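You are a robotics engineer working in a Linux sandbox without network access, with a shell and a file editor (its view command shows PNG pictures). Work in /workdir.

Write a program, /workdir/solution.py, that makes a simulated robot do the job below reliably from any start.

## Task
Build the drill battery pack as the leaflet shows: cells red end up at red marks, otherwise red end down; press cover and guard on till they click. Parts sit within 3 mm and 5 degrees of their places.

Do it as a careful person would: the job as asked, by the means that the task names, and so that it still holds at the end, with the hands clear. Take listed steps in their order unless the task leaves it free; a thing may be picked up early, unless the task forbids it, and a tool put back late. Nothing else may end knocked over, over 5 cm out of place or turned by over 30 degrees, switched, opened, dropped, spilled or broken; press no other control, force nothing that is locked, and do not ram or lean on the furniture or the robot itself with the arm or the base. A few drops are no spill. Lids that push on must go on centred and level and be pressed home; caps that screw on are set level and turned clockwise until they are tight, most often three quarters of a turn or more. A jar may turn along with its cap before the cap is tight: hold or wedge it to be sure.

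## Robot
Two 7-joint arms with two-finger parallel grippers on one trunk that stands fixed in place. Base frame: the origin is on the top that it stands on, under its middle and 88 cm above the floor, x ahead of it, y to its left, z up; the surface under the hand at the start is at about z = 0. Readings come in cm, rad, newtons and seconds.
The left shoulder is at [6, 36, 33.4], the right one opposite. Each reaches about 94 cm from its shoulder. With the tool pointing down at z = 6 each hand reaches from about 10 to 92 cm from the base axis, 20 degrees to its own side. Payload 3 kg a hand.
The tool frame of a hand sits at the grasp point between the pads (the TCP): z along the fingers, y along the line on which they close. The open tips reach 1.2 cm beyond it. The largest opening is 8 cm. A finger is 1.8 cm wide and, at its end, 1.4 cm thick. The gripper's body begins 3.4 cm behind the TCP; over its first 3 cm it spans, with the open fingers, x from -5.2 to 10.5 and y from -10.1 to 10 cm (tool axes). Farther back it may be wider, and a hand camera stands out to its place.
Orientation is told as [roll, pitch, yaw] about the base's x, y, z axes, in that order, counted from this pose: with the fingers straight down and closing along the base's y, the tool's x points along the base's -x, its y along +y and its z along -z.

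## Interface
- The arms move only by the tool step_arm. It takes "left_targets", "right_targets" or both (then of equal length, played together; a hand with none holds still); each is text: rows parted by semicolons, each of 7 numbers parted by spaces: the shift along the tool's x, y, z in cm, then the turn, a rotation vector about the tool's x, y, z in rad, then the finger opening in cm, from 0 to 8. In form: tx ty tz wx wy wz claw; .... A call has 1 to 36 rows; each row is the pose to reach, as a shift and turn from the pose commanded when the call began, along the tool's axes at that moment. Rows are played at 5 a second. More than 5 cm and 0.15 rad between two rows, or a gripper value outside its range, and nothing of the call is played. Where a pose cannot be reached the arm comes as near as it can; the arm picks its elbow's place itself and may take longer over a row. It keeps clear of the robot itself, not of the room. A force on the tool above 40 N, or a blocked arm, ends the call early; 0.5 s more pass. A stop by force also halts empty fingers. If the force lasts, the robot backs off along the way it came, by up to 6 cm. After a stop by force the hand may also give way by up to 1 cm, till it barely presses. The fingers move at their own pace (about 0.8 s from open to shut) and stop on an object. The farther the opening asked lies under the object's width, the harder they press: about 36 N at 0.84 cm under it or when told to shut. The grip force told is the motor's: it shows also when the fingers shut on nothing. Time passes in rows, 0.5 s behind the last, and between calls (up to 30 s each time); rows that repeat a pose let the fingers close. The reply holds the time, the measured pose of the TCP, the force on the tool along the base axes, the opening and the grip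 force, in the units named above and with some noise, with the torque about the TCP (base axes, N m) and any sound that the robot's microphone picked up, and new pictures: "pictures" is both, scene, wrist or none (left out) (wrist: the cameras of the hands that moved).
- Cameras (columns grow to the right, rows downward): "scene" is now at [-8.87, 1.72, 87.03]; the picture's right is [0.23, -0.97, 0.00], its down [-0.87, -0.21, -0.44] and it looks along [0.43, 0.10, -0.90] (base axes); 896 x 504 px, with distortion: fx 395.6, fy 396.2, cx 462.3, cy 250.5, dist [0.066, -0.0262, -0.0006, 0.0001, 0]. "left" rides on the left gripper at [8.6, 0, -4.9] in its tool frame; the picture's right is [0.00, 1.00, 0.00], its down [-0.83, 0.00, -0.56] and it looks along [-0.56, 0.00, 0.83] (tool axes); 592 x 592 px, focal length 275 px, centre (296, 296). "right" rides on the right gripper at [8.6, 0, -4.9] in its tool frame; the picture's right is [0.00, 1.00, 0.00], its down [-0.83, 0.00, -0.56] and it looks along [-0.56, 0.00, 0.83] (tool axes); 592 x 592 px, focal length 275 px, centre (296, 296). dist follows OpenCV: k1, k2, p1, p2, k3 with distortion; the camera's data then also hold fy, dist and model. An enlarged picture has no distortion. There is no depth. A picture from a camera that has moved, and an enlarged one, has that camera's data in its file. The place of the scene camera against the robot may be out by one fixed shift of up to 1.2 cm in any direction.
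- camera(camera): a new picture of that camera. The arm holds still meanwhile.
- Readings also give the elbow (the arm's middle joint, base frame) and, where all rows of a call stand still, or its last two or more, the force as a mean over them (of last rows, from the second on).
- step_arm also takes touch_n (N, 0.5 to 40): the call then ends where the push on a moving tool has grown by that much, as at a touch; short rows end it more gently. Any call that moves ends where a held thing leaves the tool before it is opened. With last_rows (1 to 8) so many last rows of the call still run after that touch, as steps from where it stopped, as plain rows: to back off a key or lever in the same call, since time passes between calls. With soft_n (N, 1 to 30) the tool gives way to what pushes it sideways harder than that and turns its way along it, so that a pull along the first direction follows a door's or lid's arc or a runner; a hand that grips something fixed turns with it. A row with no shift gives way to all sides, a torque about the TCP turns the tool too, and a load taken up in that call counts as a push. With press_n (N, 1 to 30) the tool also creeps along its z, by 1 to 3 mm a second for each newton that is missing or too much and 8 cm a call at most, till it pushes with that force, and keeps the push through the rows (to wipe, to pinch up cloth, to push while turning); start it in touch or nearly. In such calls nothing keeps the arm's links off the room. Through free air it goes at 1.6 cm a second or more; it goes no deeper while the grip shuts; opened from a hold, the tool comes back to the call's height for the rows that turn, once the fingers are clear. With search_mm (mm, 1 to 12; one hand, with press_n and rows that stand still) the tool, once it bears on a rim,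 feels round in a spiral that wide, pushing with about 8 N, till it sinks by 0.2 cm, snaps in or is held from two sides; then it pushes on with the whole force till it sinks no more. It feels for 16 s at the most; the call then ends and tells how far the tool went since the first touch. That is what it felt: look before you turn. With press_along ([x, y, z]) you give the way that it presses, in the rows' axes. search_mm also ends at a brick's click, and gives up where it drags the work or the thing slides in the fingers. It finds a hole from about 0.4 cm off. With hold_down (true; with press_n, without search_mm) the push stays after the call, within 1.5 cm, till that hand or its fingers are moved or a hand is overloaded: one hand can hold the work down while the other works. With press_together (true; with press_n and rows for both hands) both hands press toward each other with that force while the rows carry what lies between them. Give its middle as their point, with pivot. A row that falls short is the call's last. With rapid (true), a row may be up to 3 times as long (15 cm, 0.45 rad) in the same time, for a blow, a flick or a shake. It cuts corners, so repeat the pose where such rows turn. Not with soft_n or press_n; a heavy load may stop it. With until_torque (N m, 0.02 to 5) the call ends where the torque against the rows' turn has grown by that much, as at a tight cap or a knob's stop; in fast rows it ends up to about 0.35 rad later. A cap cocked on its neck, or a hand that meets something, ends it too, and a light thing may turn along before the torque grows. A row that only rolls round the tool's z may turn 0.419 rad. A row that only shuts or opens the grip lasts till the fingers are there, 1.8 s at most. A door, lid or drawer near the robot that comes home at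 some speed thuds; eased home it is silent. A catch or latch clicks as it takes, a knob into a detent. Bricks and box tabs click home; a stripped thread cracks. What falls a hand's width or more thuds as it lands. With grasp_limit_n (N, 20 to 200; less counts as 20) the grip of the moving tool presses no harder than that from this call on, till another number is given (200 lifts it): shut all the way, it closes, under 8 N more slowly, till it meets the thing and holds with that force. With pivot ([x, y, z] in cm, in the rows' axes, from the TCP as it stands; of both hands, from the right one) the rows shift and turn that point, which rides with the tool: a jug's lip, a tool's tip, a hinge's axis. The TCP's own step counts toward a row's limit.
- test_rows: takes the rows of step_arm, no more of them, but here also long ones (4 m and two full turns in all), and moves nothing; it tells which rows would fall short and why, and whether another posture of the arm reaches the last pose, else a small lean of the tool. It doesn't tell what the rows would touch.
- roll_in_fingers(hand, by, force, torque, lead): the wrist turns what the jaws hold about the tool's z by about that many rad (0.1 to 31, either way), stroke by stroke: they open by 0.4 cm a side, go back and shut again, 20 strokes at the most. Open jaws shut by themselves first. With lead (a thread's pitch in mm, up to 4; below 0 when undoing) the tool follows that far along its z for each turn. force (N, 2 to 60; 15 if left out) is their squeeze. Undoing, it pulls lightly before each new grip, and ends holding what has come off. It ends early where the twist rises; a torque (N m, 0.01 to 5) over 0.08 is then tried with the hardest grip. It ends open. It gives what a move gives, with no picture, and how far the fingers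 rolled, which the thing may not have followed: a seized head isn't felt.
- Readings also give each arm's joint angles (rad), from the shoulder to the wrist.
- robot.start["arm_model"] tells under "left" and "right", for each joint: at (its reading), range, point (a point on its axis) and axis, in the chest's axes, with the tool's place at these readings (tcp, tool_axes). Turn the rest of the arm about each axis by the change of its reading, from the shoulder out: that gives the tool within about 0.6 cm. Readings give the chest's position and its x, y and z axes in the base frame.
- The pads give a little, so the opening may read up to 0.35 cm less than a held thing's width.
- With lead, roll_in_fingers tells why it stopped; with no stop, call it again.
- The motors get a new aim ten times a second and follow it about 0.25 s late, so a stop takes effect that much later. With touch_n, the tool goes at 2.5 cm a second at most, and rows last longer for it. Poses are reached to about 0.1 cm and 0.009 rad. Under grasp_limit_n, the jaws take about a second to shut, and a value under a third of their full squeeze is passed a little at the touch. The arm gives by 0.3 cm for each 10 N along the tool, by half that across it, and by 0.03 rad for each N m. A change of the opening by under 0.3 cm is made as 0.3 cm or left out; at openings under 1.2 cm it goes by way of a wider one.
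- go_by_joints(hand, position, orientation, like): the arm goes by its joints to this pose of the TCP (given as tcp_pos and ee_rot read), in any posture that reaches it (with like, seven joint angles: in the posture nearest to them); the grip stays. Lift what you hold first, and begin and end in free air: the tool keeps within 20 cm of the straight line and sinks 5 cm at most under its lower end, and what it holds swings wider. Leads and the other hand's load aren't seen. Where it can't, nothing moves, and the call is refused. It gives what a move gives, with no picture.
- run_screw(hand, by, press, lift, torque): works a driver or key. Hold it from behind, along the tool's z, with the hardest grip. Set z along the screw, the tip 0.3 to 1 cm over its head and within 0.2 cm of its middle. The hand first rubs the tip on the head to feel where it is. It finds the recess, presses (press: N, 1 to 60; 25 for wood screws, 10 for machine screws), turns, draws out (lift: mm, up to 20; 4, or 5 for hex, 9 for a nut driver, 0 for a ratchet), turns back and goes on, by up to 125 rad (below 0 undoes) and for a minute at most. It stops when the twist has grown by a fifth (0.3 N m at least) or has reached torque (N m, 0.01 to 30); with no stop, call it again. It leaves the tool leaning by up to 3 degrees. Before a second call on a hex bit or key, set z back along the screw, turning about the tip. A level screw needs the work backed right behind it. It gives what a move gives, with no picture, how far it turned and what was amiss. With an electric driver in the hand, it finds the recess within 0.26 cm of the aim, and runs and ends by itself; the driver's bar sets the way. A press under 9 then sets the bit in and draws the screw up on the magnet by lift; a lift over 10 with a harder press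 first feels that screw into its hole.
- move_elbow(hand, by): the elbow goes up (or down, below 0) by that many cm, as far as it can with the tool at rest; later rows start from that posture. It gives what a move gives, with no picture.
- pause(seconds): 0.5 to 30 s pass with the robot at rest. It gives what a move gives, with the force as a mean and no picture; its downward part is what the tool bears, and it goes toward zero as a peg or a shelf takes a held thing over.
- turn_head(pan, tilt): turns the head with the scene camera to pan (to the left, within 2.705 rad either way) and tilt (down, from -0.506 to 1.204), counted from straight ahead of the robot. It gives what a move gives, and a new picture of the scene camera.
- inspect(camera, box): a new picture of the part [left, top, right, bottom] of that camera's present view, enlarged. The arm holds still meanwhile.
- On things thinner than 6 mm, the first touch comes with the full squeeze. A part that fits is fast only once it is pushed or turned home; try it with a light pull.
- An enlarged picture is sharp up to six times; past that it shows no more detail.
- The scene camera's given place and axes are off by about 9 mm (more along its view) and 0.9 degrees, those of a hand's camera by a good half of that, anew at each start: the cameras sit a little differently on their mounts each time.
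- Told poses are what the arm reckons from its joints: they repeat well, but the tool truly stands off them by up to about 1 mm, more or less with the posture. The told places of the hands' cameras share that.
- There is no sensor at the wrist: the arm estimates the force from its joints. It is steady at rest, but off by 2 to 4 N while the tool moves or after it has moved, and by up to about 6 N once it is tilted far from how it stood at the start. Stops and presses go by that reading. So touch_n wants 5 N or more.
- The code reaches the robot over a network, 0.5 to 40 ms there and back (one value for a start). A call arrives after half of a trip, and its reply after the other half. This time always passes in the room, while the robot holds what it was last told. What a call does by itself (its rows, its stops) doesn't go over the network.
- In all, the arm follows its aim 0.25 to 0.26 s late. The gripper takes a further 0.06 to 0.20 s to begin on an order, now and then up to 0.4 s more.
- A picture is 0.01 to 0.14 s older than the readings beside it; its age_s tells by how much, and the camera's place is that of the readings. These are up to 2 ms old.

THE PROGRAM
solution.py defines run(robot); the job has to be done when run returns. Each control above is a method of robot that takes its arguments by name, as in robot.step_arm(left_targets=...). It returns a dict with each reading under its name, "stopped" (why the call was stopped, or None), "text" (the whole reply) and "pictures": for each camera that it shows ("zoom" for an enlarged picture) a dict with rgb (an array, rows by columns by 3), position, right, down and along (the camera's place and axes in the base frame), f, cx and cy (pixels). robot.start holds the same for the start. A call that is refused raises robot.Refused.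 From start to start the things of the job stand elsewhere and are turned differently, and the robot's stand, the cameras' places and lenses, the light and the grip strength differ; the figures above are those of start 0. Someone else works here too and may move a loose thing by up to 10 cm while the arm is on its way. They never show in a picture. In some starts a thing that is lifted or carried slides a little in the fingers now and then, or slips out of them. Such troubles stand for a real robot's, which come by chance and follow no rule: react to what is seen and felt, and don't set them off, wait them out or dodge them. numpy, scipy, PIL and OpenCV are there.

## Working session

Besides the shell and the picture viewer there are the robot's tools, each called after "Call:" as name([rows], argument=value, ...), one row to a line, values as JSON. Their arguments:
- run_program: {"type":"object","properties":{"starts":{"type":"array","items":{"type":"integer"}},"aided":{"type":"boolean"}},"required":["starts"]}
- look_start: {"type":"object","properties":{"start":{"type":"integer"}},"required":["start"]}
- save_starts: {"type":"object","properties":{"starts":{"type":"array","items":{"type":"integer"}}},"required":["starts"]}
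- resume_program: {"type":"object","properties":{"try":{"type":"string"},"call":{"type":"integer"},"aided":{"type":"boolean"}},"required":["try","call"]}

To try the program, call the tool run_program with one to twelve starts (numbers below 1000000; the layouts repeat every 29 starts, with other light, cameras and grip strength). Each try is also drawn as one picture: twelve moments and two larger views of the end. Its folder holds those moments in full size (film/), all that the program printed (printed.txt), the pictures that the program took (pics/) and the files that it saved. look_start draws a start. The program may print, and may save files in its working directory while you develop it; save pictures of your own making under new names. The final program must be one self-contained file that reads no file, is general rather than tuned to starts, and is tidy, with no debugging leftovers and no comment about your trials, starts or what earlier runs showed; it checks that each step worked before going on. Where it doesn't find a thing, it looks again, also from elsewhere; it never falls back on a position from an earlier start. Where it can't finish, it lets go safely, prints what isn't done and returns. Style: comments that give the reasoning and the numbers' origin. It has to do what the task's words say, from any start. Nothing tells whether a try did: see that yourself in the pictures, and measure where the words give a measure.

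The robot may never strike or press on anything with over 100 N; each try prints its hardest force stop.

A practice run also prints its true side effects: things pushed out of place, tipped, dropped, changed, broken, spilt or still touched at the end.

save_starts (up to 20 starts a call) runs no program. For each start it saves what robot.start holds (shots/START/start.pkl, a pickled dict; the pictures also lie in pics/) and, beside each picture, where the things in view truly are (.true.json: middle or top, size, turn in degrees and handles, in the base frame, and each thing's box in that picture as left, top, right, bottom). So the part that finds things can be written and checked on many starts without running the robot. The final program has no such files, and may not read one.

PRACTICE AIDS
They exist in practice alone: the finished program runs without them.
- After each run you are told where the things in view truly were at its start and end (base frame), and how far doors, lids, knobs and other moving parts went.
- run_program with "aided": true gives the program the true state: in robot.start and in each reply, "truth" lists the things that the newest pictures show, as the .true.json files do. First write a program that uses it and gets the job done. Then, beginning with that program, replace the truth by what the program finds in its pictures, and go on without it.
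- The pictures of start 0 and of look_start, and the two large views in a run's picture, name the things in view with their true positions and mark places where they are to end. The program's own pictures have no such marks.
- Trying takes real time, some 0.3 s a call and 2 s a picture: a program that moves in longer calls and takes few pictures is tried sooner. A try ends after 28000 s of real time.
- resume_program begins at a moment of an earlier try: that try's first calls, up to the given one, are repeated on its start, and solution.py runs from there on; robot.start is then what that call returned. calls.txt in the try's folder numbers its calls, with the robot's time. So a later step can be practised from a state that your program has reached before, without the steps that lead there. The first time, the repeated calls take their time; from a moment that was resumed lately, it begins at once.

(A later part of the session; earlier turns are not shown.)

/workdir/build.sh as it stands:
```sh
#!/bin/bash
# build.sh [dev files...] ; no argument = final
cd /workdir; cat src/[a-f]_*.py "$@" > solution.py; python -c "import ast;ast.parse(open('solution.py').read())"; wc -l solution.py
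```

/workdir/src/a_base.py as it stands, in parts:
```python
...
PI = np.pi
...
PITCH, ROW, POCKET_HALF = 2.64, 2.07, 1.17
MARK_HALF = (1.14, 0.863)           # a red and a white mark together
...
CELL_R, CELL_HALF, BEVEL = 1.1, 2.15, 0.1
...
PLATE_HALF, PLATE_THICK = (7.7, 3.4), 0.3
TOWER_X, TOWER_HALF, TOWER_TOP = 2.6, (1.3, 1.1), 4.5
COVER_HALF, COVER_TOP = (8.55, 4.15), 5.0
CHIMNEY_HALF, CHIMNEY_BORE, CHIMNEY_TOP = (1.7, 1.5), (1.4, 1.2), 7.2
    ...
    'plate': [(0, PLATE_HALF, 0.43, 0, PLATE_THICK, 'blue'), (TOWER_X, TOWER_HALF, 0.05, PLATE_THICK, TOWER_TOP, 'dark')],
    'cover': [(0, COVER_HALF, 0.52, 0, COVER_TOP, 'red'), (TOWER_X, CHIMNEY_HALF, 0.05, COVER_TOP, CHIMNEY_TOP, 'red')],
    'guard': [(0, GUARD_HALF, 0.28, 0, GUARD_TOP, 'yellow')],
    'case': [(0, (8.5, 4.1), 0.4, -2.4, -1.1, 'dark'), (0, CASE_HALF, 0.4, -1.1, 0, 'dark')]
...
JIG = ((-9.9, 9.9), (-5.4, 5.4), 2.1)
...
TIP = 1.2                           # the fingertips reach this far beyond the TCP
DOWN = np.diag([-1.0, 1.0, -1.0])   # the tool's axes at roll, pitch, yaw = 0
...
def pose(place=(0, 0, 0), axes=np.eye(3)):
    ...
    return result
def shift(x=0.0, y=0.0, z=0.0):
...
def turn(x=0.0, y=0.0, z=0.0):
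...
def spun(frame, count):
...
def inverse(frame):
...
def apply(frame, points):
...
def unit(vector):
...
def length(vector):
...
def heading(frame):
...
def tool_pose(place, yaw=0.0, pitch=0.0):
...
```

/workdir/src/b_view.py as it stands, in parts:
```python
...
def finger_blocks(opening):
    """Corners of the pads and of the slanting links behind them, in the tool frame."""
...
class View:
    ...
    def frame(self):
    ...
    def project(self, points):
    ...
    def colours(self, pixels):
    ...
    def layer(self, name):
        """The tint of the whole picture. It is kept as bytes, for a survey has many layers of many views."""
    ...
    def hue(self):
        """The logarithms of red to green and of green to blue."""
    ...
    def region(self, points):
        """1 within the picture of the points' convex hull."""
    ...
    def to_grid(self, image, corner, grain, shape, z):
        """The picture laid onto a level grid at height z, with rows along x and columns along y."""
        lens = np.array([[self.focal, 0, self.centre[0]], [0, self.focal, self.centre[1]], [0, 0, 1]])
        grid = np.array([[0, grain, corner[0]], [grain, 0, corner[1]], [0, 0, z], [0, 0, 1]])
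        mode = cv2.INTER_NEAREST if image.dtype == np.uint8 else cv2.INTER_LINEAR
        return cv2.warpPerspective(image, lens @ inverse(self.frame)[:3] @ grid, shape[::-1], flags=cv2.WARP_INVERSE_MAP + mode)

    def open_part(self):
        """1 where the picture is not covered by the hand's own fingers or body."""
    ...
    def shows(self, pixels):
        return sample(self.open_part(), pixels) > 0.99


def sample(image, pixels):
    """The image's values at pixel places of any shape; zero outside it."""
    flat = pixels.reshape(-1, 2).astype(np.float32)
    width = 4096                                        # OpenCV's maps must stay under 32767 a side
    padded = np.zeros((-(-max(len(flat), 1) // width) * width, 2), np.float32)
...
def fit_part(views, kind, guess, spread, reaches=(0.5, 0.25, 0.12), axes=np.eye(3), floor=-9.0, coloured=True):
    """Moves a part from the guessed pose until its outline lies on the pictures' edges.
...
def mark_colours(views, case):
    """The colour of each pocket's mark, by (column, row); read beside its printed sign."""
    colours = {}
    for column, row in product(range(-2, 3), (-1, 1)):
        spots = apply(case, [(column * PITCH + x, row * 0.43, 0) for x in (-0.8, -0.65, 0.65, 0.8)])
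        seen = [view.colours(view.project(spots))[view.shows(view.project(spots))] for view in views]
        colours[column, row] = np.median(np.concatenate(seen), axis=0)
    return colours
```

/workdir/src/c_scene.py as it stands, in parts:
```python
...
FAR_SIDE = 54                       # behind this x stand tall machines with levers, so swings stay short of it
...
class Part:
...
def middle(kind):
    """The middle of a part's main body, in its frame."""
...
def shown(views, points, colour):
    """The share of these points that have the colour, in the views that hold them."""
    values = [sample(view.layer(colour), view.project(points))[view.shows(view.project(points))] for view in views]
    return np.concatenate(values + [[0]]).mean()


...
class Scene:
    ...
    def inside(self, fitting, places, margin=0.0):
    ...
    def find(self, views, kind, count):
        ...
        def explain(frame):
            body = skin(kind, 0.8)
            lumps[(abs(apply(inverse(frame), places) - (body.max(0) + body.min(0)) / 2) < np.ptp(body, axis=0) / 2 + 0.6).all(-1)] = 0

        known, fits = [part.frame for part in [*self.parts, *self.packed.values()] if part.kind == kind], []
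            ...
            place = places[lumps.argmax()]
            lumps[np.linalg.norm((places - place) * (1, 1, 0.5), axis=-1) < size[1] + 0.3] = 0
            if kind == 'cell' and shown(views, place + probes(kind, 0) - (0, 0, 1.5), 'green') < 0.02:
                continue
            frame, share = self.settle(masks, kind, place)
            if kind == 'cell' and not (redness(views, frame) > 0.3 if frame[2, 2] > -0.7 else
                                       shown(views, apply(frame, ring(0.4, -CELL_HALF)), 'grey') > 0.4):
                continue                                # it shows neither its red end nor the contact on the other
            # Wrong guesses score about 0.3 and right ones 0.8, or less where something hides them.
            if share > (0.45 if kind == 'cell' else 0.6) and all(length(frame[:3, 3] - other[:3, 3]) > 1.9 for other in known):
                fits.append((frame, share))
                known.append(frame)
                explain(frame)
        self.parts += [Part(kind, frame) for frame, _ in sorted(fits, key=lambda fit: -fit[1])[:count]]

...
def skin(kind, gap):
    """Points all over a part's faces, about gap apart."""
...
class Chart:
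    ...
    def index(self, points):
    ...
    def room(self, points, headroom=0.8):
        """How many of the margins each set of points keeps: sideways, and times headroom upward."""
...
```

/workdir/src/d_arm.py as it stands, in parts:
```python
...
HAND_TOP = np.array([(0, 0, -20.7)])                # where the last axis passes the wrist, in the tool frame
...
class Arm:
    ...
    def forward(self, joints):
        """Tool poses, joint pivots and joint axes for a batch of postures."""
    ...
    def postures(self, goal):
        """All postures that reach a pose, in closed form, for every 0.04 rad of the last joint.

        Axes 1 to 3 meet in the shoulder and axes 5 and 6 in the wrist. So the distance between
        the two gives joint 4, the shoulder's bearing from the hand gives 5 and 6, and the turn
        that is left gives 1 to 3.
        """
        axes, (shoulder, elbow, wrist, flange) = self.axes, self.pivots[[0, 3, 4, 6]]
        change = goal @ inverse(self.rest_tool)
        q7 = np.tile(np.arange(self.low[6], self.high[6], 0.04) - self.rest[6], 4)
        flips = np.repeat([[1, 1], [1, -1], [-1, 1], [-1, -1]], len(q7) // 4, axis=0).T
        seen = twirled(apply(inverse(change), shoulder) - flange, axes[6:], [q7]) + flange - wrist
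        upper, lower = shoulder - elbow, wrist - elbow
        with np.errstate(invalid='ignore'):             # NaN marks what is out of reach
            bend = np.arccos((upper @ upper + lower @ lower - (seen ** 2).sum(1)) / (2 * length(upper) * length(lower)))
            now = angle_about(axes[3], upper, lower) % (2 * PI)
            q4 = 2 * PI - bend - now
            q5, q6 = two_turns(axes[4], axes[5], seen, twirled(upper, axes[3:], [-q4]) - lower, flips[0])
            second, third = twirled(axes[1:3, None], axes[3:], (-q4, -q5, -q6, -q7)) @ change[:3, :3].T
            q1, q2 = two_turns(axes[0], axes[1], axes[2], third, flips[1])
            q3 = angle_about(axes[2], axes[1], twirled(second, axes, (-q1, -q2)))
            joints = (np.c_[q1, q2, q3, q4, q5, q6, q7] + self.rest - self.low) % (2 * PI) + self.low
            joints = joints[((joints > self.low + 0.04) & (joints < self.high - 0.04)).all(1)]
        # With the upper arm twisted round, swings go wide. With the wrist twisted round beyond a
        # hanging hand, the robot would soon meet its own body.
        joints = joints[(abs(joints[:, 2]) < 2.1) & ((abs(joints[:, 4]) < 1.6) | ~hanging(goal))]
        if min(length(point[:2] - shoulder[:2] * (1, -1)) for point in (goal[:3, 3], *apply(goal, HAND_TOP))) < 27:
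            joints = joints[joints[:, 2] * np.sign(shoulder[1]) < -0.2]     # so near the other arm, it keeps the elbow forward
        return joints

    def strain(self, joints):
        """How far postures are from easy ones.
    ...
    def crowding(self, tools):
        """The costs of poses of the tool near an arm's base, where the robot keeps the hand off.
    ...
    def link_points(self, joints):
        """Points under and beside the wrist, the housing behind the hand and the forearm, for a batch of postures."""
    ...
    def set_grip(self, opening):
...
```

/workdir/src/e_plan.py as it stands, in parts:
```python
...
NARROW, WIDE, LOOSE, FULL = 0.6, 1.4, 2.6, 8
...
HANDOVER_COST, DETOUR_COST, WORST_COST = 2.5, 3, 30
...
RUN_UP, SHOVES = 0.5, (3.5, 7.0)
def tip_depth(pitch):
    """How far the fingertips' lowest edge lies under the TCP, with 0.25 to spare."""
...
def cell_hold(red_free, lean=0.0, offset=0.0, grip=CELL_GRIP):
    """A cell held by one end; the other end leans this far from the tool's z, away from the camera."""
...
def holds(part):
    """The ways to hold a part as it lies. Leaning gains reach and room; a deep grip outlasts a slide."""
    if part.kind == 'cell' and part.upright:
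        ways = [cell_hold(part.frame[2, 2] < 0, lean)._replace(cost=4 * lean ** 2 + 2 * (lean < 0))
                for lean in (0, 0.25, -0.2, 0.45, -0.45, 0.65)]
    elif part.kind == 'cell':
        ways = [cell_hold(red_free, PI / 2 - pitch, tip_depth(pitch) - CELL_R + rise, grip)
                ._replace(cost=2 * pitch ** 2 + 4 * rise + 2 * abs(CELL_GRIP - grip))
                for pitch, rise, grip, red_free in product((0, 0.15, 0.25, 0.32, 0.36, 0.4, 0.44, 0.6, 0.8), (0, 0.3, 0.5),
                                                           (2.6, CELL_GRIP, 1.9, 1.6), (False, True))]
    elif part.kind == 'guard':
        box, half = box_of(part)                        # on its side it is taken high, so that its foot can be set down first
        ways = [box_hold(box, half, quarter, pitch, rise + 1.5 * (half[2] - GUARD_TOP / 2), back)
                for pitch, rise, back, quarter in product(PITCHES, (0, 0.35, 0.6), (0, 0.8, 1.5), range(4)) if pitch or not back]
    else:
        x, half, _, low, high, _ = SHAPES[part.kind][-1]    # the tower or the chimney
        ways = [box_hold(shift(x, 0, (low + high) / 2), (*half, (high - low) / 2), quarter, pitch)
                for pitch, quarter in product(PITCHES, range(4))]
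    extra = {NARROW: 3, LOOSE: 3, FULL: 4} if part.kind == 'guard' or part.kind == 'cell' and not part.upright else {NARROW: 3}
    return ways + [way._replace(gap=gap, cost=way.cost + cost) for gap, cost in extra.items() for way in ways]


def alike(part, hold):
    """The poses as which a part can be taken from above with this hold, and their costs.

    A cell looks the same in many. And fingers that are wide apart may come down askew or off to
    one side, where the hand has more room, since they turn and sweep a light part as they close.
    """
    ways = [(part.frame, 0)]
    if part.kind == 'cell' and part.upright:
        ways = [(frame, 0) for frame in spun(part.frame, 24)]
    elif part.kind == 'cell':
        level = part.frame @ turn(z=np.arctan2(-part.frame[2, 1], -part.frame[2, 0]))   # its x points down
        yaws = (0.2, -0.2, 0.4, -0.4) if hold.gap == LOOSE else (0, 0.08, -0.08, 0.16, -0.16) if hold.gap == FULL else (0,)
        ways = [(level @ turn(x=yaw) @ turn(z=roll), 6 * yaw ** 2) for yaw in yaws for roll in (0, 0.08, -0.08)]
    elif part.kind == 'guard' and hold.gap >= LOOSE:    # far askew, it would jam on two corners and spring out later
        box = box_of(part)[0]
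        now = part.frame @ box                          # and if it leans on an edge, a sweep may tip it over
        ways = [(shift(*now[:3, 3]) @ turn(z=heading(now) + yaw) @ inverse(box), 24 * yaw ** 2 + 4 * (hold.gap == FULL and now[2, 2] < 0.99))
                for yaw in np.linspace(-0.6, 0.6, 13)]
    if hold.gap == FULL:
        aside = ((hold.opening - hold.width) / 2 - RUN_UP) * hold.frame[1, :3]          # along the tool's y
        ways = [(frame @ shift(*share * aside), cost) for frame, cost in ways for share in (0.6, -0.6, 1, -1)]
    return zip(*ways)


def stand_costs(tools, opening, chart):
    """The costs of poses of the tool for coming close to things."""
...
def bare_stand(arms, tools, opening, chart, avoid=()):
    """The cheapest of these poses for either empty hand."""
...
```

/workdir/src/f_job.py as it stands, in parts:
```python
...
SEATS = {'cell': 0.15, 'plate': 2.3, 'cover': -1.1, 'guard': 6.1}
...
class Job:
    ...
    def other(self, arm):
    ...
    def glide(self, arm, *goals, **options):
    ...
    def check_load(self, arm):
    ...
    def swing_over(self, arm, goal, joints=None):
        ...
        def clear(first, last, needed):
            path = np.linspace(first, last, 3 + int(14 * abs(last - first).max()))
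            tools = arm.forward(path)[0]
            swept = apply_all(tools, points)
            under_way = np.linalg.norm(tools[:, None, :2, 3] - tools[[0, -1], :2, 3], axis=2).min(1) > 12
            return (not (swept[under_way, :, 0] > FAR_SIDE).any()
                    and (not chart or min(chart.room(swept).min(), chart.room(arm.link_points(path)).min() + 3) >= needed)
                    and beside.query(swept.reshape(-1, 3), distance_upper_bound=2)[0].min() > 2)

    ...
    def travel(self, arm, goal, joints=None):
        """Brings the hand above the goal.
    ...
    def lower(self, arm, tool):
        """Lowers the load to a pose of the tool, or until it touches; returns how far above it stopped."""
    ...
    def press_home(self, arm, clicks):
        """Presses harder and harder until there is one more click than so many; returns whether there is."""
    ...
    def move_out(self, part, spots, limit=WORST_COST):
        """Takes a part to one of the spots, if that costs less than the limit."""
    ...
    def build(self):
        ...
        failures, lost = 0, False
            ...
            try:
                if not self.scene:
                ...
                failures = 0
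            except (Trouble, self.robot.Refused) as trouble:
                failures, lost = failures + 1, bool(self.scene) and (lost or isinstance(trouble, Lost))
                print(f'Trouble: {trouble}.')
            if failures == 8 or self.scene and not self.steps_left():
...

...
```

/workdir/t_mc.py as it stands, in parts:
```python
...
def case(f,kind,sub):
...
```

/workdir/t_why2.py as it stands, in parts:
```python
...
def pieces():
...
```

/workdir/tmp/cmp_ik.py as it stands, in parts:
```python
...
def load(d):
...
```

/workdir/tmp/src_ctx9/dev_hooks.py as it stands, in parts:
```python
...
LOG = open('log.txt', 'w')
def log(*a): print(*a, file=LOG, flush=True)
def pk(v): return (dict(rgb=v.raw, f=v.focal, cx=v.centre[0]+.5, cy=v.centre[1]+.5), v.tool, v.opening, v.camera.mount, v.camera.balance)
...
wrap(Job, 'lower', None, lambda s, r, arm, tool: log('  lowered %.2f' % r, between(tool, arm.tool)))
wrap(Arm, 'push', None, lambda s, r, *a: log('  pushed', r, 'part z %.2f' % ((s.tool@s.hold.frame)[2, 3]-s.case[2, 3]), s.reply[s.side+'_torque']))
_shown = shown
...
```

```bash
cd /workdir && awk 'length($0)>120{print FILENAME":"FNR": "$0}' src/[a-f]_*.py | sed 's/^src\///'
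```

```text
a_base.py:40:     'plate': [(0, PLATE_HALF, 0.43, 0, PLATE_THICK, 'blue'), (TOWER_X, TOWER_HALF, 0.05, PLATE_THICK, TOWER_TOP, 'dark')],
b_view.py:87:         return cv2.warpPerspective(image, lens @ inverse(self.frame)[:3] @ grid, shape[::-1], flags=cv2.WARP_INVERSE_MAP + mode)
b_view.py:93:             mask = np.float32(sum(self.region(apply(self.tool, part)) for part in finger_blocks(self.opening) + [body]) == 0)
b_view.py:170:             pieces.append((np.c_[np.tile(spot, (len(heights), 1)), heights], np.tile((0, 0, way), (len(heights), 1)), colour))
b_view.py:242:     peak &= strength[:, 1:-1] > (5 if coloured else 15)     # without a colour to tell them, edges must stand out from the grain
b_view.py:323:         marks = (abs(a) < 2.5 * PITCH) & (abs(b) < MARK_HALF[1]) & (abs((a / PITCH + 0.5) % 1 - 0.5) < MARK_HALF[0] / PITCH)
c_scene.py:9: HOLLOW = 1.25                       # rim over middle in brightness: 1 on the guard's closed side, 1.5 and more on its open one
c_scene.py:13: RESTING = [0.5, 0.5, 0.03, 0.004, 0.004, 0.15]      # the spread of a fit in which a part may only slide and turn on its ground
c_scene.py:56:     """For a batch of convex point sets, how much more of the views' masks lies this far inside their silhouettes than outside."""
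c_scene.py:62:         out = unit(outline - outline.mean(1, keepdims=True)) * width * view.focal / length(view.frame[:3, 3] - bodies[0, 0])
c_scene.py:88:     rim, within = (apply(frame, rounded_box((0, 0), np.subtract(GUARD_HALF, inset), 0.1, 0, '')[0]) for inset in (0.15, 0.6))
c_scene.py:95:     """A pose or its flipped twin, as the pictures tell: a cell's z points to its red end, the guard's to its closed side."""
c_scene.py:159:             gaps = (bodies[..., 2] - np.max([ground[2] * self.inside(ground, bodies, -0.3) for ground in grounds], 0)).min(1)
c_scene.py:162:             scores[np.linalg.norm(frames[:, :2, 3] - place[:2], axis=1) > 0.6 * size + 1] = 0   # that would be a neighbour
c_scene.py:194:                 fit = fit_part([view], part.kind, shift(x, y) @ part.frame, spread, (0.6, 0.3, 0.15, 0.1), floor=self.floor(part))
c_scene.py:204:         masks = {view: np.where(view.region(marks), view.layer('green'), view.layer(colour)) if kind == 'cell' else view.layer(colour)
c_scene.py:210:             lumps[(abs(apply(inverse(frame), places) - (body.max(0) + body.min(0)) / 2) < np.ptp(body, axis=0) / 2 + 0.6).all(-1)] = 0
c_scene.py:227:             if share > (0.45 if kind == 'cell' else 0.6) and all(length(frame[:3, 3] - other[:3, 3]) > 1.9 for other in known):
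c_scene.py:238:             self.hues = [np.median(np.concatenate([sample(view.hue(), view.project(spots))[view.shows(view.project(spots))]
c_scene.py:252:         # What fills the top level counts as high as the shoulders. If it is 6 broad and at the back, it is a tall machine.
c_scene.py:255:         # Needles are no things either. What is left grows by one more grain, as blur lets each view carve a little too much.
c_scene.py:282:     + [block((x, x), (-10.1, 10.1), (z, z), 1.0) for half, z in ((2.4, -5), (3.2, -8), (3.2, -10)) for x in (-half, half)]
c_scene.py:302:         for part in [Part('case', scene.case), *scene.packed.values(), *(part for part in scene.parts if part not in lifted)]:
c_scene.py:313:         return np.clip(cells[..., 0], 0, self.shape[0] - 1) * self.shape[1] + np.clip(cells[..., 1], 0, self.shape[1] - 1)
d_arm.py:58:         self.tool = pose(reply[side + '_tcp_pos'], Rotation.from_euler('xyz', reply[side + '_ee_rot']).as_matrix() @ DOWN)
d_arm.py:61:         self.clicks += any(line.startswith('heard') and ('snap' in line or 'click' in line) for line in reply['text'].split('\n'))
d_arm.py:105:             joints = joints[joints[:, 2] * np.sign(shoulder[1]) < -0.2]     # so near the other arm, it keeps the elbow forward
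d_arm.py:142:         choice = choice[np.argsort(self.strain(choice) + (0 if near is None else 3 * ((choice - near) ** 2).sum(1)))[:30]]
d_arm.py:148:         """The strain of coming straight down to a pose and a posture from which to begin, if that stays under the limit.
d_arm.py:237:         for joints in ((0.8 - twist, 0, twist, 1.9, 0, 1.24, roll), (0.8, -0.3, 0, 2.2, 0, 1.24, roll)) if abs(twist) > 1.5 else ():
d_arm.py:251:             picture = self.robot.inspect(camera=self.side, box=[x - half, y - half, x + half, y + half])['pictures']['zoom']
e_plan.py:15: CELL_GRIP = 2.2                     # room for the fingertips along a cell: half its length, and less than stands out of a pocket
e_plan.py:24: # A finger that pushes a part starts this far short of it. A shove moves it by once or twice the width of the box on the hand.
e_plan.py:40:     """The guard as a box on whichever face it lies: its middle with z turned up, in its own frame, and its half size."""
e_plan.py:47:     """A box held from above, 2 deep at most. The grip may be higher, or farther back on the side that the hand leans to."""
e_plan.py:61:                 for pitch, rise, grip, red_free in product((0, 0.15, 0.25, 0.32, 0.36, 0.4, 0.44, 0.6, 0.8), (0, 0.3, 0.5),
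e_plan.py:64:         box, half = box_of(part)                        # on its side it is taken high, so that its foot can be set down first
e_plan.py:66:                 for pitch, rise, back, quarter in product(PITCHES, (0, 0.35, 0.6), (0, 0.8, 1.5), range(4)) if pitch or not back]
e_plan.py:71:     extra = {NARROW: 3, LOOSE: 3, FULL: 4} if part.kind == 'guard' or part.kind == 'cell' and not part.upright else {NARROW: 3}
e_plan.py:86:         yaws = (0.2, -0.2, 0.4, -0.4) if hold.gap == LOOSE else (0, 0.08, -0.08, 0.16, -0.16) if hold.gap == FULL else (0,)
e_plan.py:91:         ways = [(shift(*now[:3, 3]) @ turn(z=heading(now) + yaw) @ inverse(box), 24 * yaw ** 2 + 4 * (hold.gap == FULL and now[2, 2] < 0.99))
e_plan.py:135:     costs = (stand_costs(tools, opening, chart) + arm.crowding(tools) + np.broadcast_to(extras, possible.shape)[possible]
e_plan.py:138:     for side, tried in avoid:                           # after a failure, another turn of the hand, and then the other arm
e_plan.py:223:     for way in spun(shift(*(part.frame @ middle(part.kind))[:3, 3]) @ turn(z=heading(scene.case)), 12):    # the push goes along its y
e_plan.py:228:         tools = np.array([way @ shift(x, body[:, 1].min() - RUN_UP, z) @ turn(x=roll) @ tool_pose((0, face, 0), yaw, pitch)
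e_plan.py:234:             if distance - RUN_UP in SHOVES and chart.room(apply(moved @ way, 0.5 * body), 0):     # the part needs room too
e_plan.py:237:                     found.append((stand._replace(cost=max(stand.cost, (costs + worst).min())), (distance - RUN_UP) * way[:3, 1]))
e_plan.py:274:     costs = np.minimum([stand_costs(tools, 5, chart) + np.min([arm.crowding(tools) for arm in arms], 0) for tools in turns], 3)
e_plan.py:275:     costs = 3 * costs.min(0) + costs.sum(0) + np.linalg.norm(grid[:, :2] - (36, 5), axis=1) / 15    # midway between the arms
f_job.py:78:                     and (not chart or min(chart.room(swept).min(), chart.room(arm.link_points(path)).min() + 3) >= needed)
f_job.py:127:         stops = before + [(pose(hub, arm.aim[:3, :3]), arm.joints), (pose(hub, goal[:3, :3]), joints)] + after + [(pose(hub, DOWN), None)]
f_job.py:129:             if not stops:                               # a straight line always stays narrow, so the next try starts better
f_job.py:229:             # Each end shows its colour in a ring between its contact and its rim. Blur takes up to half of the thin green one.
f_job.py:243:         """A new survey, from a little higher each time. The second arm joins in if a part is missing or trouble lasts."""
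f_job.py:272:             best = max((fit_part([view], kind, tool @ held, [0.15, 0.05, 0.15, 0.005, 0.01, 0.005], reaches[1:], axes, coloured=coloured)
f_job.py:277:             fits = [fit_part([view], kind, tool @ held, [0.5, 0.08, 0.5, 0.01, 0.2, 0.01], reaches[first:], axes) for first in (2, 0)]
f_job.py:286:         if kind == 'cell':                              # blur makes so slim a thing look thicker, and so up to 2.5 % nearer
f_job.py:458:             return spun(case @ shift(column * PITCH, row * ROW, SEATS['cell']) @ turn(x=0 if self.red_up[step] else PI), 4)
f_job.py:505:         fast = arm.glide(stand.tool) and self.lower(arm, shift(z=-3) @ stand.tool) < 1.5 and self.press_home(arm, clicks)
f_job.py:517:                 fit = fit_part([view], part.kind, seat @ shift(z=rise) @ turn(y=lean), [0.3, 0.3, 0.3, 0.05, 0.05, 0.05],
f_job.py:588:             self.move_out(guard, spots, (route.cost if route else WORST_COST) - DETOUR_COST - 1)    # it has to gain something
f_job.py:597:             parts = [part for part in parts if self.scene.inside(JIG, part.frame[:3, 3], -1)] or parts  # those are in the way
f_job.py:603:             shove = not route and self.plan_shove(parts, step)      # the last resort, for the part may turn instead of moving
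```

```bash
cd /workdir && cat > tmp/patch1.py <<'EOF'
def sub(name, *pairs):
    p = 'src/' + name; s = open(p).read()
    for old, new in zip(pairs[::2], pairs[1::2]):
        assert s.count(old) == 1, (name, s.count(old), old)
        s = s.replace(old, new)
    open(p, 'w').write(s)

sub('a_base.py',
"""0, PLATE_THICK, 'blue'), (TOWER_X, TOWER_HALF""", """0, PLATE_THICK, 'blue'),
              (TOWER_X, TOWER_HALF""",
"""0, COVER_TOP, 'red'), (TOWER_X, CHIMNEY_HALF""", """0, COVER_TOP, 'red'),
              (TOWER_X, CHIMNEY_HALF""")

sub('b_view.py',
"""        mode = cv2.INTER_NEAREST if image.dtype == np.uint8 else cv2.INTER_LINEAR
        return cv2.warpPerspective(image, lens @ inverse(self.frame)[:3] @ grid, shape[::-1], flags=cv2.WARP_INVERSE_MAP + mode)
""", """        flags = cv2.WARP_INVERSE_MAP + (cv2.INTER_NEAREST if image.dtype == np.uint8 else cv2.INTER_LINEAR)
        return cv2.warpPerspective(image, lens @ inverse(self.frame)[:3] @ grid, shape[::-1], flags=flags)
""",
"""            mask = np.float32(sum(self.region(apply(self.tool, part)) for part in finger_blocks(self.opening) + [body]) == 0)
            self.cache['open'] = cv2.erode(mask, np.ones((5, 5)), borderValue=0)
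""", """            covered = sum(self.region(apply(self.tool, part)) for part in finger_blocks(self.opening) + [body])
            self.cache['open'] = cv2.erode(np.float32(covered == 0), np.ones((5, 5)), borderValue=0)
""",
"""            pieces.append((np.c_[np.tile(spot, (len(heights), 1)), heights], np.tile((0, 0, way), (len(heights), 1)), colour))
""", """            line = np.c_[np.tile(spot, (len(heights), 1)), heights]
            pieces.append((line, np.tile((0, 0, way), (len(line), 1)), colour))
""",
"""(5 if coloured else 15)     # without a colour to tell them, edges must stand out from the grain""",
"""(5 if coloured else 15)     # with no colour to go by, edges must outdo the grain""",
"""        marks = (abs(a) < 2.5 * PITCH) & (abs(b) < MARK_HALF[1]) & (abs((a / PITCH + 0.5) % 1 - 0.5) < MARK_HALF[0] / PITCH)
""", """        strip = (abs(a) < 2.5 * PITCH) & (abs(b) < MARK_HALF[1])
        marks = strip & (abs((a / PITCH + 0.5) % 1 - 0.5) < MARK_HALF[0] / PITCH)
""")

sub('c_scene.py',
"""HOLLOW = 1.25                       # rim over middle in brightness: 1 on the guard's closed side, 1.5 and more on its open one
""", """HOLLOW = 1.25                       # rim over middle in brightness: 1 on the guard's closed side, 1.5 on its open one
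""",
"""RESTING = [0.5, 0.5, 0.03, 0.004, 0.004, 0.15]      # the spread of a fit in which a part may only slide and turn on its ground
""", """# The spread of a fit in which a part may only slide and turn on its ground.
RESTING = [0.5, 0.5, 0.03, 0.004, 0.004, 0.15]
""",
'''    """For a batch of convex point sets, how much more of the views' masks lies this far inside their silhouettes than outside."""
''', '''    """How much more of the views' masks lies this far inside the silhouettes of convex point sets than outside."""
''',
"""        out = unit(outline - outline.mean(1, keepdims=True)) * width * view.focal / length(view.frame[:3, 3] - bodies[0, 0])
""", """        distance = length(view.frame[:3, 3] - bodies[0, 0])
        out = unit(outline - outline.mean(1, keepdims=True)) * width * view.focal / distance
""",
"""0.1, 0, '')[0]) for inset in (0.15, 0.6))""", """0.1, 0, '')[0])
                   for inset in (0.15, 0.6))""",
'''    """A pose or its flipped twin, as the pictures tell: a cell's z points to its red end, the guard's to its closed side."""
''', '''    """A pose or its flipped twin, so that z points to a cell's red end, or to the guard's closed side."""
''',
"""            gaps = (bodies[..., 2] - np.max([ground[2] * self.inside(ground, bodies, -0.3) for ground in grounds], 0)).min(1)
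""", """            under = np.max([ground[2] * self.inside(ground, bodies, -0.3) for ground in grounds], 0)
            gaps = (bodies[..., 2] - under).min(1)
""",
"""> 0.6 * size + 1] = 0   # that would be a neighbour""", """> 0.6 * size + 1] = 0   # that is a neighbour""",
"""spread, (0.6, 0.3, 0.15, 0.1), floor=self.floor(part))""", """spread, (0.6, 0.3, 0.15, 0.1),
                               floor=self.floor(part))""",
"""        masks = {view: np.where(view.region(marks), view.layer('green'), view.layer(colour)) if kind == 'cell' else view.layer(colour)
                 for view in views}
""", """        masks = {view: np.where(view.region(marks), view.layer('green'), view.layer(colour)) if kind == 'cell'
                 else view.layer(colour) for view in views}
""",
"""            body = skin(kind, 0.8)
            lumps[(abs(apply(inverse(frame), places) - (body.max(0) + body.min(0)) / 2) < np.ptp(body, axis=0) / 2 + 0.6).all(-1)] = 0
""", """            body, local = skin(kind, 0.8), apply(inverse(frame), places)
            lumps[((local > body.min(0) - 0.6) & (local < body.max(0) + 0.6)).all(-1)] = 0
""",
"""            # Wrong guesses score about 0.3 and right ones 0.8, or less where something hides them.
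            if share > (0.45 if kind == 'cell' else 0.6) and all(length(frame[:3, 3] - other[:3, 3]) > 1.9 for other in known):
""", """            # By chance 0.3 of an outline lies on edges. Of a true one 0.8 does, or less where something hides it.
            new = all(length(frame[:3, 3] - other[:3, 3]) > 1.9 for other in known)
            if new and share > (0.45 if kind == 'cell' else 0.6):
""",
"""            self.hues = [np.median(np.concatenate([sample(view.hue(), view.project(spots))[view.shows(view.project(spots))]
                                                   for view in views]), axis=0)
""", """            self.hues = [np.median(np.concatenate([view.read(view.hue(), spots) for view in views]), axis=0)
""",
"""    values = [sample(view.layer(colour), view.project(points))[view.shows(view.project(points))] for view in views]
    return np.concatenate(values + [[0]]).mean()
""", """    return np.concatenate([view.read(view.layer(colour), points) for view in views] + [[0]]).mean()
""",
"""        # What fills the top level counts as high as the shoulders. If it is 6 broad and at the back, it is a tall machine.
""", """        # What fills the top level counts as shoulder high. If it is 6 broad and at the back, it is a tall machine.
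""",
"""        # Needles are no things either. What is left grows by one more grain, as blur lets each view carve a little too much.
""", """        # Needles are no things either. The rest grows by a grain, as blur lets each view carve a little too much.
""",
"""(z, z), 1.0) for half, z in ((2.4, -5), (3.2, -8), (3.2, -10)) for x in (-half, half)]""",
"""(z, z), 1.0)
       for half, z in ((2.4, -5), (3.2, -8), (3.2, -10)) for x in (-half, half)]""",
"""        for part in [Part('case', scene.case), *scene.packed.values(), *(part for part in scene.parts if part not in lifted)]:
""", """        lying = [part for part in scene.parts if part not in lifted]
        for part in [Part('case', scene.case), *scene.packed.values(), *lying]:
""",
"""        return np.clip(cells[..., 0], 0, self.shape[0] - 1) * self.shape[1] + np.clip(cells[..., 1], 0, self.shape[1] - 1)
""", """        rows, columns = self.shape
        return np.clip(cells[..., 0], 0, rows - 1) * columns + np.clip(cells[..., 1], 0, columns - 1)
""")

sub('b_view.py',
"""        return sample(self.open_part(), pixels) > 0.99
""", '''        return sample(self.open_part(), pixels) > 0.99

    def read(self, image, points):
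        """The values of an image of this view at those of the points that the view shows."""
        pixels = self.project(points)
        return sample(image, pixels)[self.shows(pixels)]
''',
"""        seen = [view.colours(view.project(spots))[view.shows(view.project(spots))] for view in views]
""", """        seen = [view.read(view.raw, spots) * view.camera.balance for view in views]
""")

sub('d_arm.py',
"""        self.tool = pose(reply[side + '_tcp_pos'], Rotation.from_euler('xyz', reply[side + '_ee_rot']).as_matrix() @ DOWN)
""", """        axes = Rotation.from_euler('xyz', reply[side + '_ee_rot']).as_matrix() @ DOWN
        self.tool = pose(reply[side + '_tcp_pos'], axes)
""",
"""        self.clicks += any(line.startswith('heard') and ('snap' in line or 'click' in line) for line in reply['text'].split('\\n'))
""", """        sounds = [line for line in reply['text'].split('\\n') if line.startswith('heard')]
        self.clicks += any('snap' in sound or 'click' in sound for sound in sounds)
""",
"""        if min(length(point[:2] - shoulder[:2] * (1, -1)) for point in (goal[:3, 3], *apply(goal, HAND_TOP))) < 27:
            joints = joints[joints[:, 2] * np.sign(shoulder[1]) < -0.2]     # so near the other arm, it keeps the elbow forward
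""", """        # Within 27 of the other arm's base, the robot keeps the elbow forward.
        if min(length(point[:2] - shoulder[:2] * (1, -1)) for point in (goal[:3, 3], *apply(goal, HAND_TOP))) < 27:
            joints = joints[joints[:, 2] * np.sign(shoulder[1]) < -0.2]
""",
"""        choice = choice[np.argsort(self.strain(choice) + (0 if near is None else 3 * ((choice - near) ** 2).sum(1)))[:30]]
""", """        costs = self.strain(choice) + (0 if near is None else 3 * ((choice - near) ** 2).sum(1))
        choice = choice[np.argsort(costs)[:30]]
""",
"""The strain of coming straight down to a pose and a posture from which to begin, if that stays under the limit.""",
"""The strain of coming straight down to a pose and, if that is under the limit, a posture to begin from.""",
"""        for joints in ((0.8 - twist, 0, twist, 1.9, 0, 1.24, roll), (0.8, -0.3, 0, 2.2, 0, 1.24, roll)) if abs(twist) > 1.5 else ():
""", """        if abs(twist) <= 1.5:
            return
        for joints in ((0.8 - twist, 0, twist, 1.9, 0, 1.24, roll), (0.8, -0.3, 0, 2.2, 0, 1.24, roll)):
""",
"""            picture = self.robot.inspect(camera=self.side, box=[x - half, y - half, x + half, y + half])['pictures']['zoom']
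""", """            box = [x - half, y - half, x + half, y + half]
            picture = self.robot.inspect(camera=self.side, box=box)['pictures']['zoom']
""")

sub('e_plan.py',
"""CELL_GRIP = 2.2                     # room for the fingertips along a cell: half its length, and less than stands out of a pocket
""", """# Room for the fingertips along a cell: half its length, and less than stands out of a pocket.
CELL_GRIP = 2.2
""",
"""# A finger that pushes a part starts this far short of it. A shove moves it by once or twice the width of the box on the hand.
""", """# A finger that pushes a part starts this far short of it, and moves it by once or twice the width
# of the box on the hand's back.
""",
"""The guard as a box on whichever face it lies: its middle with z turned up, in its own frame, and its half size.""",
"""The guard as a box on whichever face it lies: its middle in its own frame, z turned up, and its half size.""",
"""A box held from above, 2 deep at most. The grip may be higher, or farther back on the side that the hand leans to.""",
"""A box held from above, 2 deep at most. The grip may be higher, or set back to where the hand leans.""",
"""        ways = [cell_hold(red_free, PI / 2 - pitch, tip_depth(pitch) - CELL_R + rise, grip)
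                ._replace(cost=2 * pitch ** 2 + 4 * rise + 2 * abs(CELL_GRIP - grip))
                for pitch, rise, grip, red_free in product((0, 0.15, 0.25, 0.32, 0.36, 0.4, 0.44, 0.6, 0.8), (0, 0.3, 0.5),
                                                           (2.6, CELL_GRIP, 1.9, 1.6), (False, True))]
""", """        pitches, grips = (0, 0.15, 0.25, 0.32, 0.36, 0.4, 0.44, 0.6, 0.8), (2.6, CELL_GRIP, 1.9, 1.6)
        ways = [cell_hold(red_free, PI / 2 - pitch, tip_depth(pitch) - CELL_R + rise, grip)
                ._replace(cost=2 * pitch ** 2 + 4 * rise + 2 * abs(CELL_GRIP - grip))
                for pitch, rise, grip, red_free in product(pitches, (0, 0.3, 0.5), grips, (False, True))]
""",
"""# on its side it is taken high, so that its foot can be set down first""", """# on its side it is taken high, to be set down foot first""",
"""(0, 0.8, 1.5), range(4)) if pitch or not back]""", """(0, 0.8, 1.5), range(4))
                if pitch or not back]""",
"""    extra = {NARROW: 3, LOOSE: 3, FULL: 4} if part.kind == 'guard' or part.kind == 'cell' and not part.upright else {NARROW: 3}
""", """    sweepable = part.kind == 'guard' or part.kind == 'cell' and not part.upright
    extra = {NARROW: 3, LOOSE: 3, FULL: 4} if sweepable else {NARROW: 3}
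""",
"""        yaws = (0.2, -0.2, 0.4, -0.4) if hold.gap == LOOSE else (0, 0.08, -0.08, 0.16, -0.16) if hold.gap == FULL else (0,)
""", """        yaws = {LOOSE: (0.2, -0.2, 0.4, -0.4), FULL: (0, 0.08, -0.08, 0.16, -0.16)}.get(hold.gap, (0,))
""",
"""        now = part.frame @ box                          # and if it leans on an edge, a sweep may tip it over
        ways = [(shift(*now[:3, 3]) @ turn(z=heading(now) + yaw) @ inverse(box), 24 * yaw ** 2 + 4 * (hold.gap == FULL and now[2, 2] < 0.99))
""", """        now = part.frame @ box
        may_tip = hold.gap == FULL and now[2, 2] < 0.99     # it leans on an edge, and is swept
        ways = [(shift(*now[:3, 3]) @ turn(z=heading(now) + yaw) @ inverse(box), 24 * yaw ** 2 + 4 * may_tip)
""",
"""    costs = (stand_costs(tools, opening, chart) + arm.crowding(tools) + np.broadcast_to(extras, possible.shape)[possible]
""", """    costs = (stand_costs(tools, opening, chart) + arm.crowding(tools)
             + np.broadcast_to(extras, possible.shape)[possible]
""",
"""# after a failure, another turn of the hand, and then the other arm""", """# after a failure, another turn of the hand, then the other arm""",
"""    for way in spun(shift(*(part.frame @ middle(part.kind))[:3, 3]) @ turn(z=heading(scene.case)), 12):    # the push goes along its y
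""", """    centre = (part.frame @ middle(part.kind))[:3, 3]
    for way in spun(shift(*centre) @ turn(z=heading(scene.case)), 12):      # the push goes along its y
""",
"""        tools = np.array([way @ shift(x, body[:, 1].min() - RUN_UP, z) @ turn(x=roll) @ tool_pose((0, face, 0), yaw, pitch)
                          @ shift(0.9 * np.sign(pitch), 0, -TIP) for x, z, (face, roll), yaw, pitch in options])
""", """        tools = np.array([way @ shift(x, body[:, 1].min() - RUN_UP, z) @ turn(x=roll)
                          @ tool_pose((0, face, 0), yaw, pitch) @ shift(0.9 * np.sign(pitch), 0, -TIP)
                          for x, z, (face, roll), yaw, pitch in options])
""",
"""            if distance - RUN_UP in SHOVES and chart.room(apply(moved @ way, 0.5 * body), 0):     # the part needs room too
                stand = bare_stand(arms, tools[costs + worst < (costs + worst).min() + 0.5], 8, chart, avoid)
                if stand.arm:
                    found.append((stand._replace(cost=max(stand.cost, (costs + worst).min())), (distance - RUN_UP) * way[:3, 1]))
""", """            if distance - RUN_UP in SHOVES and chart.room(apply(moved @ way, 0.5 * body), 0):   # room for the part too
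                least = (costs + worst).min()
                stand = bare_stand(arms, tools[costs + worst < least + 0.5], 8, chart, avoid)
                if stand.arm:
                    found.append((stand._replace(cost=max(stand.cost, least)), (distance - RUN_UP) * way[:3, 1]))
""",
"""    costs = np.minimum([stand_costs(tools, 5, chart) + np.min([arm.crowding(tools) for arm in arms], 0) for tools in turns], 3)
    costs = 3 * costs.min(0) + costs.sum(0) + np.linalg.norm(grid[:, :2] - (36, 5), axis=1) / 15    # midway between the arms
""", """    costs = np.minimum([stand_costs(tools, 5, chart) + np.min([arm.crowding(tools) for arm in arms], 0)
                        for tools in turns], 3)
    # The best turn of the hand counts most. Among equal spots, the one midway between the arms wins.
    costs = 3 * costs.min(0) + costs.sum(0) + np.linalg.norm(grid[:, :2] - (36, 5), axis=1) / 15
""")

sub('f_job.py',
"""            return (not (swept[under_way, :, 0] > FAR_SIDE).any()
                    and (not chart or min(chart.room(swept).min(), chart.room(arm.link_points(path)).min() + 3) >= needed)
""", """            room = min(chart.room(swept).min(), chart.room(arm.link_points(path)).min() + 3) if chart else needed
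            return (room >= needed and not (swept[under_way, :, 0] > FAR_SIDE).any()
""",
"""        stops = before + [(pose(hub, arm.aim[:3, :3]), arm.joints), (pose(hub, goal[:3, :3]), joints)] + after + [(pose(hub, DOWN), None)]
""", """        stops = [*before, (pose(hub, arm.aim[:3, :3]), arm.joints), (pose(hub, goal[:3, :3]), joints),
                 *after, (pose(hub, DOWN), None)]
""",
"""# a straight line always stays narrow, so the next try starts better""", """# a straight line stays narrow, and ends in a better place""",
"""            # Each end shows its colour in a ring between its contact and its rim. Blur takes up to half of the thin green one.
""", """            # Each end shows its colour in a ring round its contact. Blur takes up to half of the thin green one.
""",
"""A new survey, from a little higher each time. The second arm joins in if a part is missing or trouble lasts.""",
"""A new survey, a little higher each time. The second arm joins in if a part is missing or trouble lasts.""",
"""            best = max((fit_part([view], kind, tool @ held, [0.15, 0.05, 0.15, 0.005, 0.01, 0.005], reaches[1:], axes, coloured=coloured)
""", """            spread = [0.15, 0.05, 0.15, 0.005, 0.01, 0.005]
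            best = max((fit_part([view], kind, tool @ held, spread, reaches[1:], axes, coloured=coloured)
""",
"""            fits = [fit_part([view], kind, tool @ held, [0.5, 0.08, 0.5, 0.01, 0.2, 0.01], reaches[first:], axes) for first in (2, 0)]
""", """            spread = [0.5, 0.08, 0.5, 0.01, 0.2, 0.01]
            fits = [fit_part([view], kind, tool @ held, spread, reaches[first:], axes) for first in (2, 0)]
""",
"""# blur makes so slim a thing look thicker, and so up to 2.5 % nearer""", """# blur thickens so slim a thing: it looks up to 2.5 % nearer""",
"""            return spun(case @ shift(column * PITCH, row * ROW, SEATS['cell']) @ turn(x=0 if self.red_up[step] else PI), 4)
""", """            pocket = case @ shift(column * PITCH, row * ROW, SEATS['cell'])
            return spun(pocket @ turn(x=0 if self.red_up[step] else PI), 4)
""",
"""        fast = arm.glide(stand.tool) and self.lower(arm, shift(z=-3) @ stand.tool) < 1.5 and self.press_home(arm, clicks)
""", """        on_top = arm.glide(stand.tool) and self.lower(arm, shift(z=-3) @ stand.tool) < 1.5
        fast = on_top and self.press_home(arm, clicks)
""",
"""                fit = fit_part([view], part.kind, seat @ shift(z=rise) @ turn(y=lean), [0.3, 0.3, 0.3, 0.05, 0.05, 0.05],
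""", """                fit = fit_part([view], part.kind, seat @ shift(z=rise) @ turn(y=lean), [0.3] * 3 + [0.05] * 3,
""",
"""            self.move_out(guard, spots, (route.cost if route else WORST_COST) - DETOUR_COST - 1)    # it has to gain something
""", """            self.move_out(guard, spots, (route.cost if route else WORST_COST) - DETOUR_COST - 1)    # it has to gain 1
""",
"""            parts = [part for part in parts if self.scene.inside(JIG, part.frame[:3, 3], -1)] or parts  # those are in the way
""", """            # What lies on the pack is in the way, so it comes first.
            parts = [part for part in parts if self.scene.inside(JIG, part.frame[:3, 3], -1)] or parts
""",
"""      # the last resort, for the part may turn instead of moving""", """      # the last resort, for the part may only turn""",
"""            except (Trouble, self.robot.Refused) as trouble:
                failures, lost = failures + 1, bool(self.scene) and (lost or isinstance(trouble, Lost))
""", """            except Exception as trouble:                # a refused call, or a picture that upsets a fit, counts too
                failures, lost = failures + 1, bool(self.scene) and (lost or type(trouble) is not Trouble)
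""")
EOF
python tmp/patch1.py && ./build.sh src/dev_hooks.py && awk 'length($0)>120{print FILENAME":"FNR": "length($0)": "$0}' src/[a-f]_*.py; cat t_sv.py | head -40
```

```text
2139 solution.py
# replays surveys offline through Job.survey; saves tmp/st/start<K>/state.pkl
from t_cal2 import *
exec(open('/workdir/src/f_job.py').read())
_settle=Scene.settle; SH=[]
def settle(s,views,kind,guess):
    r=_settle(s,views,kind,guess); SH.append((kind[:2],round(r[1],2))); return r
Scene.settle=settle
def replay(d):
    k=int(d.split('start')[1]); r=Rb(); r.start=pickle.load(open(f'shots/{k%29}/start.pkl','rb')); job=Job(r); vs=run_views(d); t0=time.time()
    first=[]
    for arm in job.arms:
        f=f'{d}/pics/000_{arm.side}.json'; p=json.load(open(f)); p['rgb']=np.array(Image.open(f[:-4]+'png').convert('RGB'))
        axes=Rotation.from_matrix(np.array([p['right'],p['down'],p['along']]).T).as_matrix()@CAMERA_AXES.T
        first.append(View(p,pose(p['position']-axes@CAMERA_PLACE,axes),8,arm.camera))
        def look(points=None,arm=arm):
            v=vs.pop(0); assert v.side==arm.side[0]; v.camera=arm.camera; return v
        arm.look=look
    job.visit=lambda *a:True; SH.clear()
    views=first+job.calibrate(job.left,0)+job.calibrate(job.right,0)
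    job.scene=Scene(job.right.case); ok=job.find_parts(views,[])
    print(k,k%29,ok,[round((heading(a.case)+PI/2)*1e3,1) for a in job.arms],' '.join('%s%.2f'%(a if a!='ce' else '',b) for a,b in SH),'%.0fs'%(time.time()-t0),flush=True)
    st=dict(arms=[dict(mount=a.camera.mount, balance=a.camera.balance, case=a.case, parked=a.parked) for a in job.arms], red_up=job.red_up, hues=job.scene.hues, others=job.scene.others,
              parts=[(p.kind, p.frame) for p in job.scene.parts], done={}, free=np.packbits(job.scene.free))
    os.makedirs(f'tmp/st/start{k}',exist_ok=True); pickle.dump(st,open(f'tmp/st/start{k}/state.pkl','wb'))
    return job,views
if __name__=='__main__':
    for d in sys.argv[1:]: replay(d)
```

```bash
cd /workdir && (python t_sv.py runs/042_start266 runs/042_start287 & python t_dry.py runs/042_start287/$(ls runs/042_start287 | grep state | head -1) | tail -22 | cut -c1-160; wait) && python - <<'EOF'
import pickle,glob,numpy as np
for k in (266,287):
    a=pickle.load(open(f'tmp/st/start{k}/state.pkl','rb')); b=pickle.load(open(sorted(glob.glob(f'runs/042_start{k}/state*.pkl'))[0],'rb'))
    print(k,len(a['parts']),len(b['parts']),[round(min(np.abs(p[1]-q[1])[:3,3].max() for q in b['parts']),2) for p in a['parts']], (a['others']!=b['others']).mean(), a['red_up']==b['red_up'])
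EOF
```

```text
266 5 True [-1.0, 0.4] co0.79 pl0.88 gu0.76 0.75 0.83 0.86 0.83 0.65 0.81 0.78 0.79 0.79 0.80 0.34 0.35 0.39 0.32 0.35 0.33 0.31 0.35 0.33 38s
287 26 True [1.7, -2.7] co0.26 co0.83 pl0.92 gu0.90 0.78 0.72 0.81 0.81 0.82 0.77 0.81 0.62 0.85 0.80 -0.03 0.42 0.17 0.26 0.41 0.00 0.03 0.82 33s
runs/042_start287/state058.pkl 26 The pack is built. 83s hubs 8
  TROUBLE the right hand has no clear way from [ 28.  -55.8  48. ] to [38.  -8.4 30. ] z[-0.  1. -0.] x[0. 0. 1.] [ 0.3 -0.3  0.1  2.7  2.   1.3  0.7]
266 13 13 [np.float64(0.01), np.float64(0.0), np.float64(0.03), np.float64(0.0), np.float64(0.02), np.float64(0.01), np.float64(0.01), np.float64(0.01), np.float64(0.01), np.float64(0.01), np.float64(0.04), np.float64(0.01), np.float64(0.02)] 0.01075182250748158 True
287 13 13 [np.float64(0.03), np.float64(0.0), np.float64(0.01), np.float64(0.02), np.float64(0.02), np.float64(0.01), np.float64(0.02), np.float64(0.02), np.float64(8.79), np.float64(0.02), np.float64(0.0), np.float64(0.02), np.float64(0.01)] 0.016231837387359876 True
```

```bash
cd /workdir && cat > src/dev_inject2.py <<'EOF'


# ======== dev: rehearse rare recoveries (tumbled guard, cell put in the wrong way, no click in the grip)
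INJ = {}
def inj(s):
    if not INJ:
        rng = INJ['rng'] = np.random.default_rng(int(s.robot.start['pictures']['left']['rgb'].sum()))
        INJ.update(n={}, guard=[0, 3], wrong=int(rng.integers(10)) if rng.random() < .5 else -1, fitted=0,
                   noclick=[k for k in ('cover', 'guard') if rng.random() < .4])
        log(' INJ', INJ['wrong'], INJ['noclick'])
    return INJ['rng']
_draw = Job.draw_out
def draw_out(s, arm):
    _draw(s, arm)
    kind, rng = arm.load.kind, inj(s)
    n = INJ['n'][kind] = INJ['n'].get(kind, -1) + 1
    if kind == 'guard' and n in INJ['guard']:
        y = s.scene.case[1, 3] + (17 if arm is s.left else -19)
        try: s.travel(arm, tool_pose((36, y, 17), 0, rng.uniform(.7, 1.1)) @ turn(x=rng.uniform(-.3, .3)))
        except Trouble: pass
        log(' DROP', kind, arm.tool[:3, 3])
        arm.grip = arm.hold.width + 1.5
        arm.glide(shift(z=1) @ arm.aim, hold=2)
        arm.set_grip(0); s.check_load(arm)
Job.draw_out = draw_out
_do = Job.do
def do(s, step):
    inj(s)
    if step in s.red_up:
        INJ['fitted'] += 1
        if INJ['fitted'] - 1 == INJ['wrong']:
            log(' WRONG WAY', step); s.red_up[step] = not s.red_up[step]
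            try: _do(s, step)
            finally: s.red_up[step] = not s.red_up[step]
            return
    _do(s, step)
Job.do = do
_home = Job.press_home
def press_home(s, arm, clicks):
    if arm.load and arm.load.kind in INJ['noclick']:
        INJ['noclick'].remove(arm.load.kind); log(' NO PRESS'); return False
    return _home(s, arm, clicks)
Job.press_home = press_home
EOF
sed -i "s/log('  pushed', r, 'part z %.2f' % ((s.tool@s.hold.frame)\[2, 3\]-s.case\[2, 3\]), /log('  pushed', r, 'part z %.2f' % ((s.tool@(s.hold.frame if s.hold else np.eye(4)))[2, 3]-s.case[2, 3]), /" src/dev_hooks.py
cat >> src/dev_hooks.py <<'EOF'
_print = print
def print(*a, **k):
    if 'file' not in k and a and str(a[0]).startswith('Trouble'):
        import sys
        if not isinstance(sys.exc_info()[1], Trouble): _print(traceback.format_exc(), file=LOG, flush=True)
    _print(*a, **k)
EOF
python - <<'EOF'
s=open('/workdir/src/dev_hooks.py').read()
a=s.index("_print = print"); blk=s[a:]; s=s[:a]
s=s.replace("def log(*a):", blk+"def log(*a):",1)
open('/workdir/src/dev_hooks.py','w').write(s)
EOF
./build.sh src/dev_hooks.py src/dev_inject2.py; sed -n 1,16p src/dev_hooks.py
```

```text
2188 solution.py


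# ======== dev hooks
import pickle, time, traceback
np.set_printoptions(precision=3, suppress=True, linewidth=200)
LOG = open('log.txt', 'w')
_print = print
def print(*a, **k):
    if 'file' not in k and a and str(a[0]).startswith('Trouble'):
        import sys
        if not isinstance(sys.exc_info()[1], Trouble): _print(traceback.format_exc(), file=LOG, flush=True)
    _print(*a, **k)
def log(*a): print(*a, file=LOG, flush=True)
def pk(v): return (dict(rgb=v.raw, f=v.focal, cx=v.centre[0]+.5, cy=v.centre[1]+.5), v.tool, v.opening, v.camera.mount, v.camera.balance)
class Spy:
    def __init__(s, r): s.r, s.n, s.t, s.pics = r, 0, 0, 0
```

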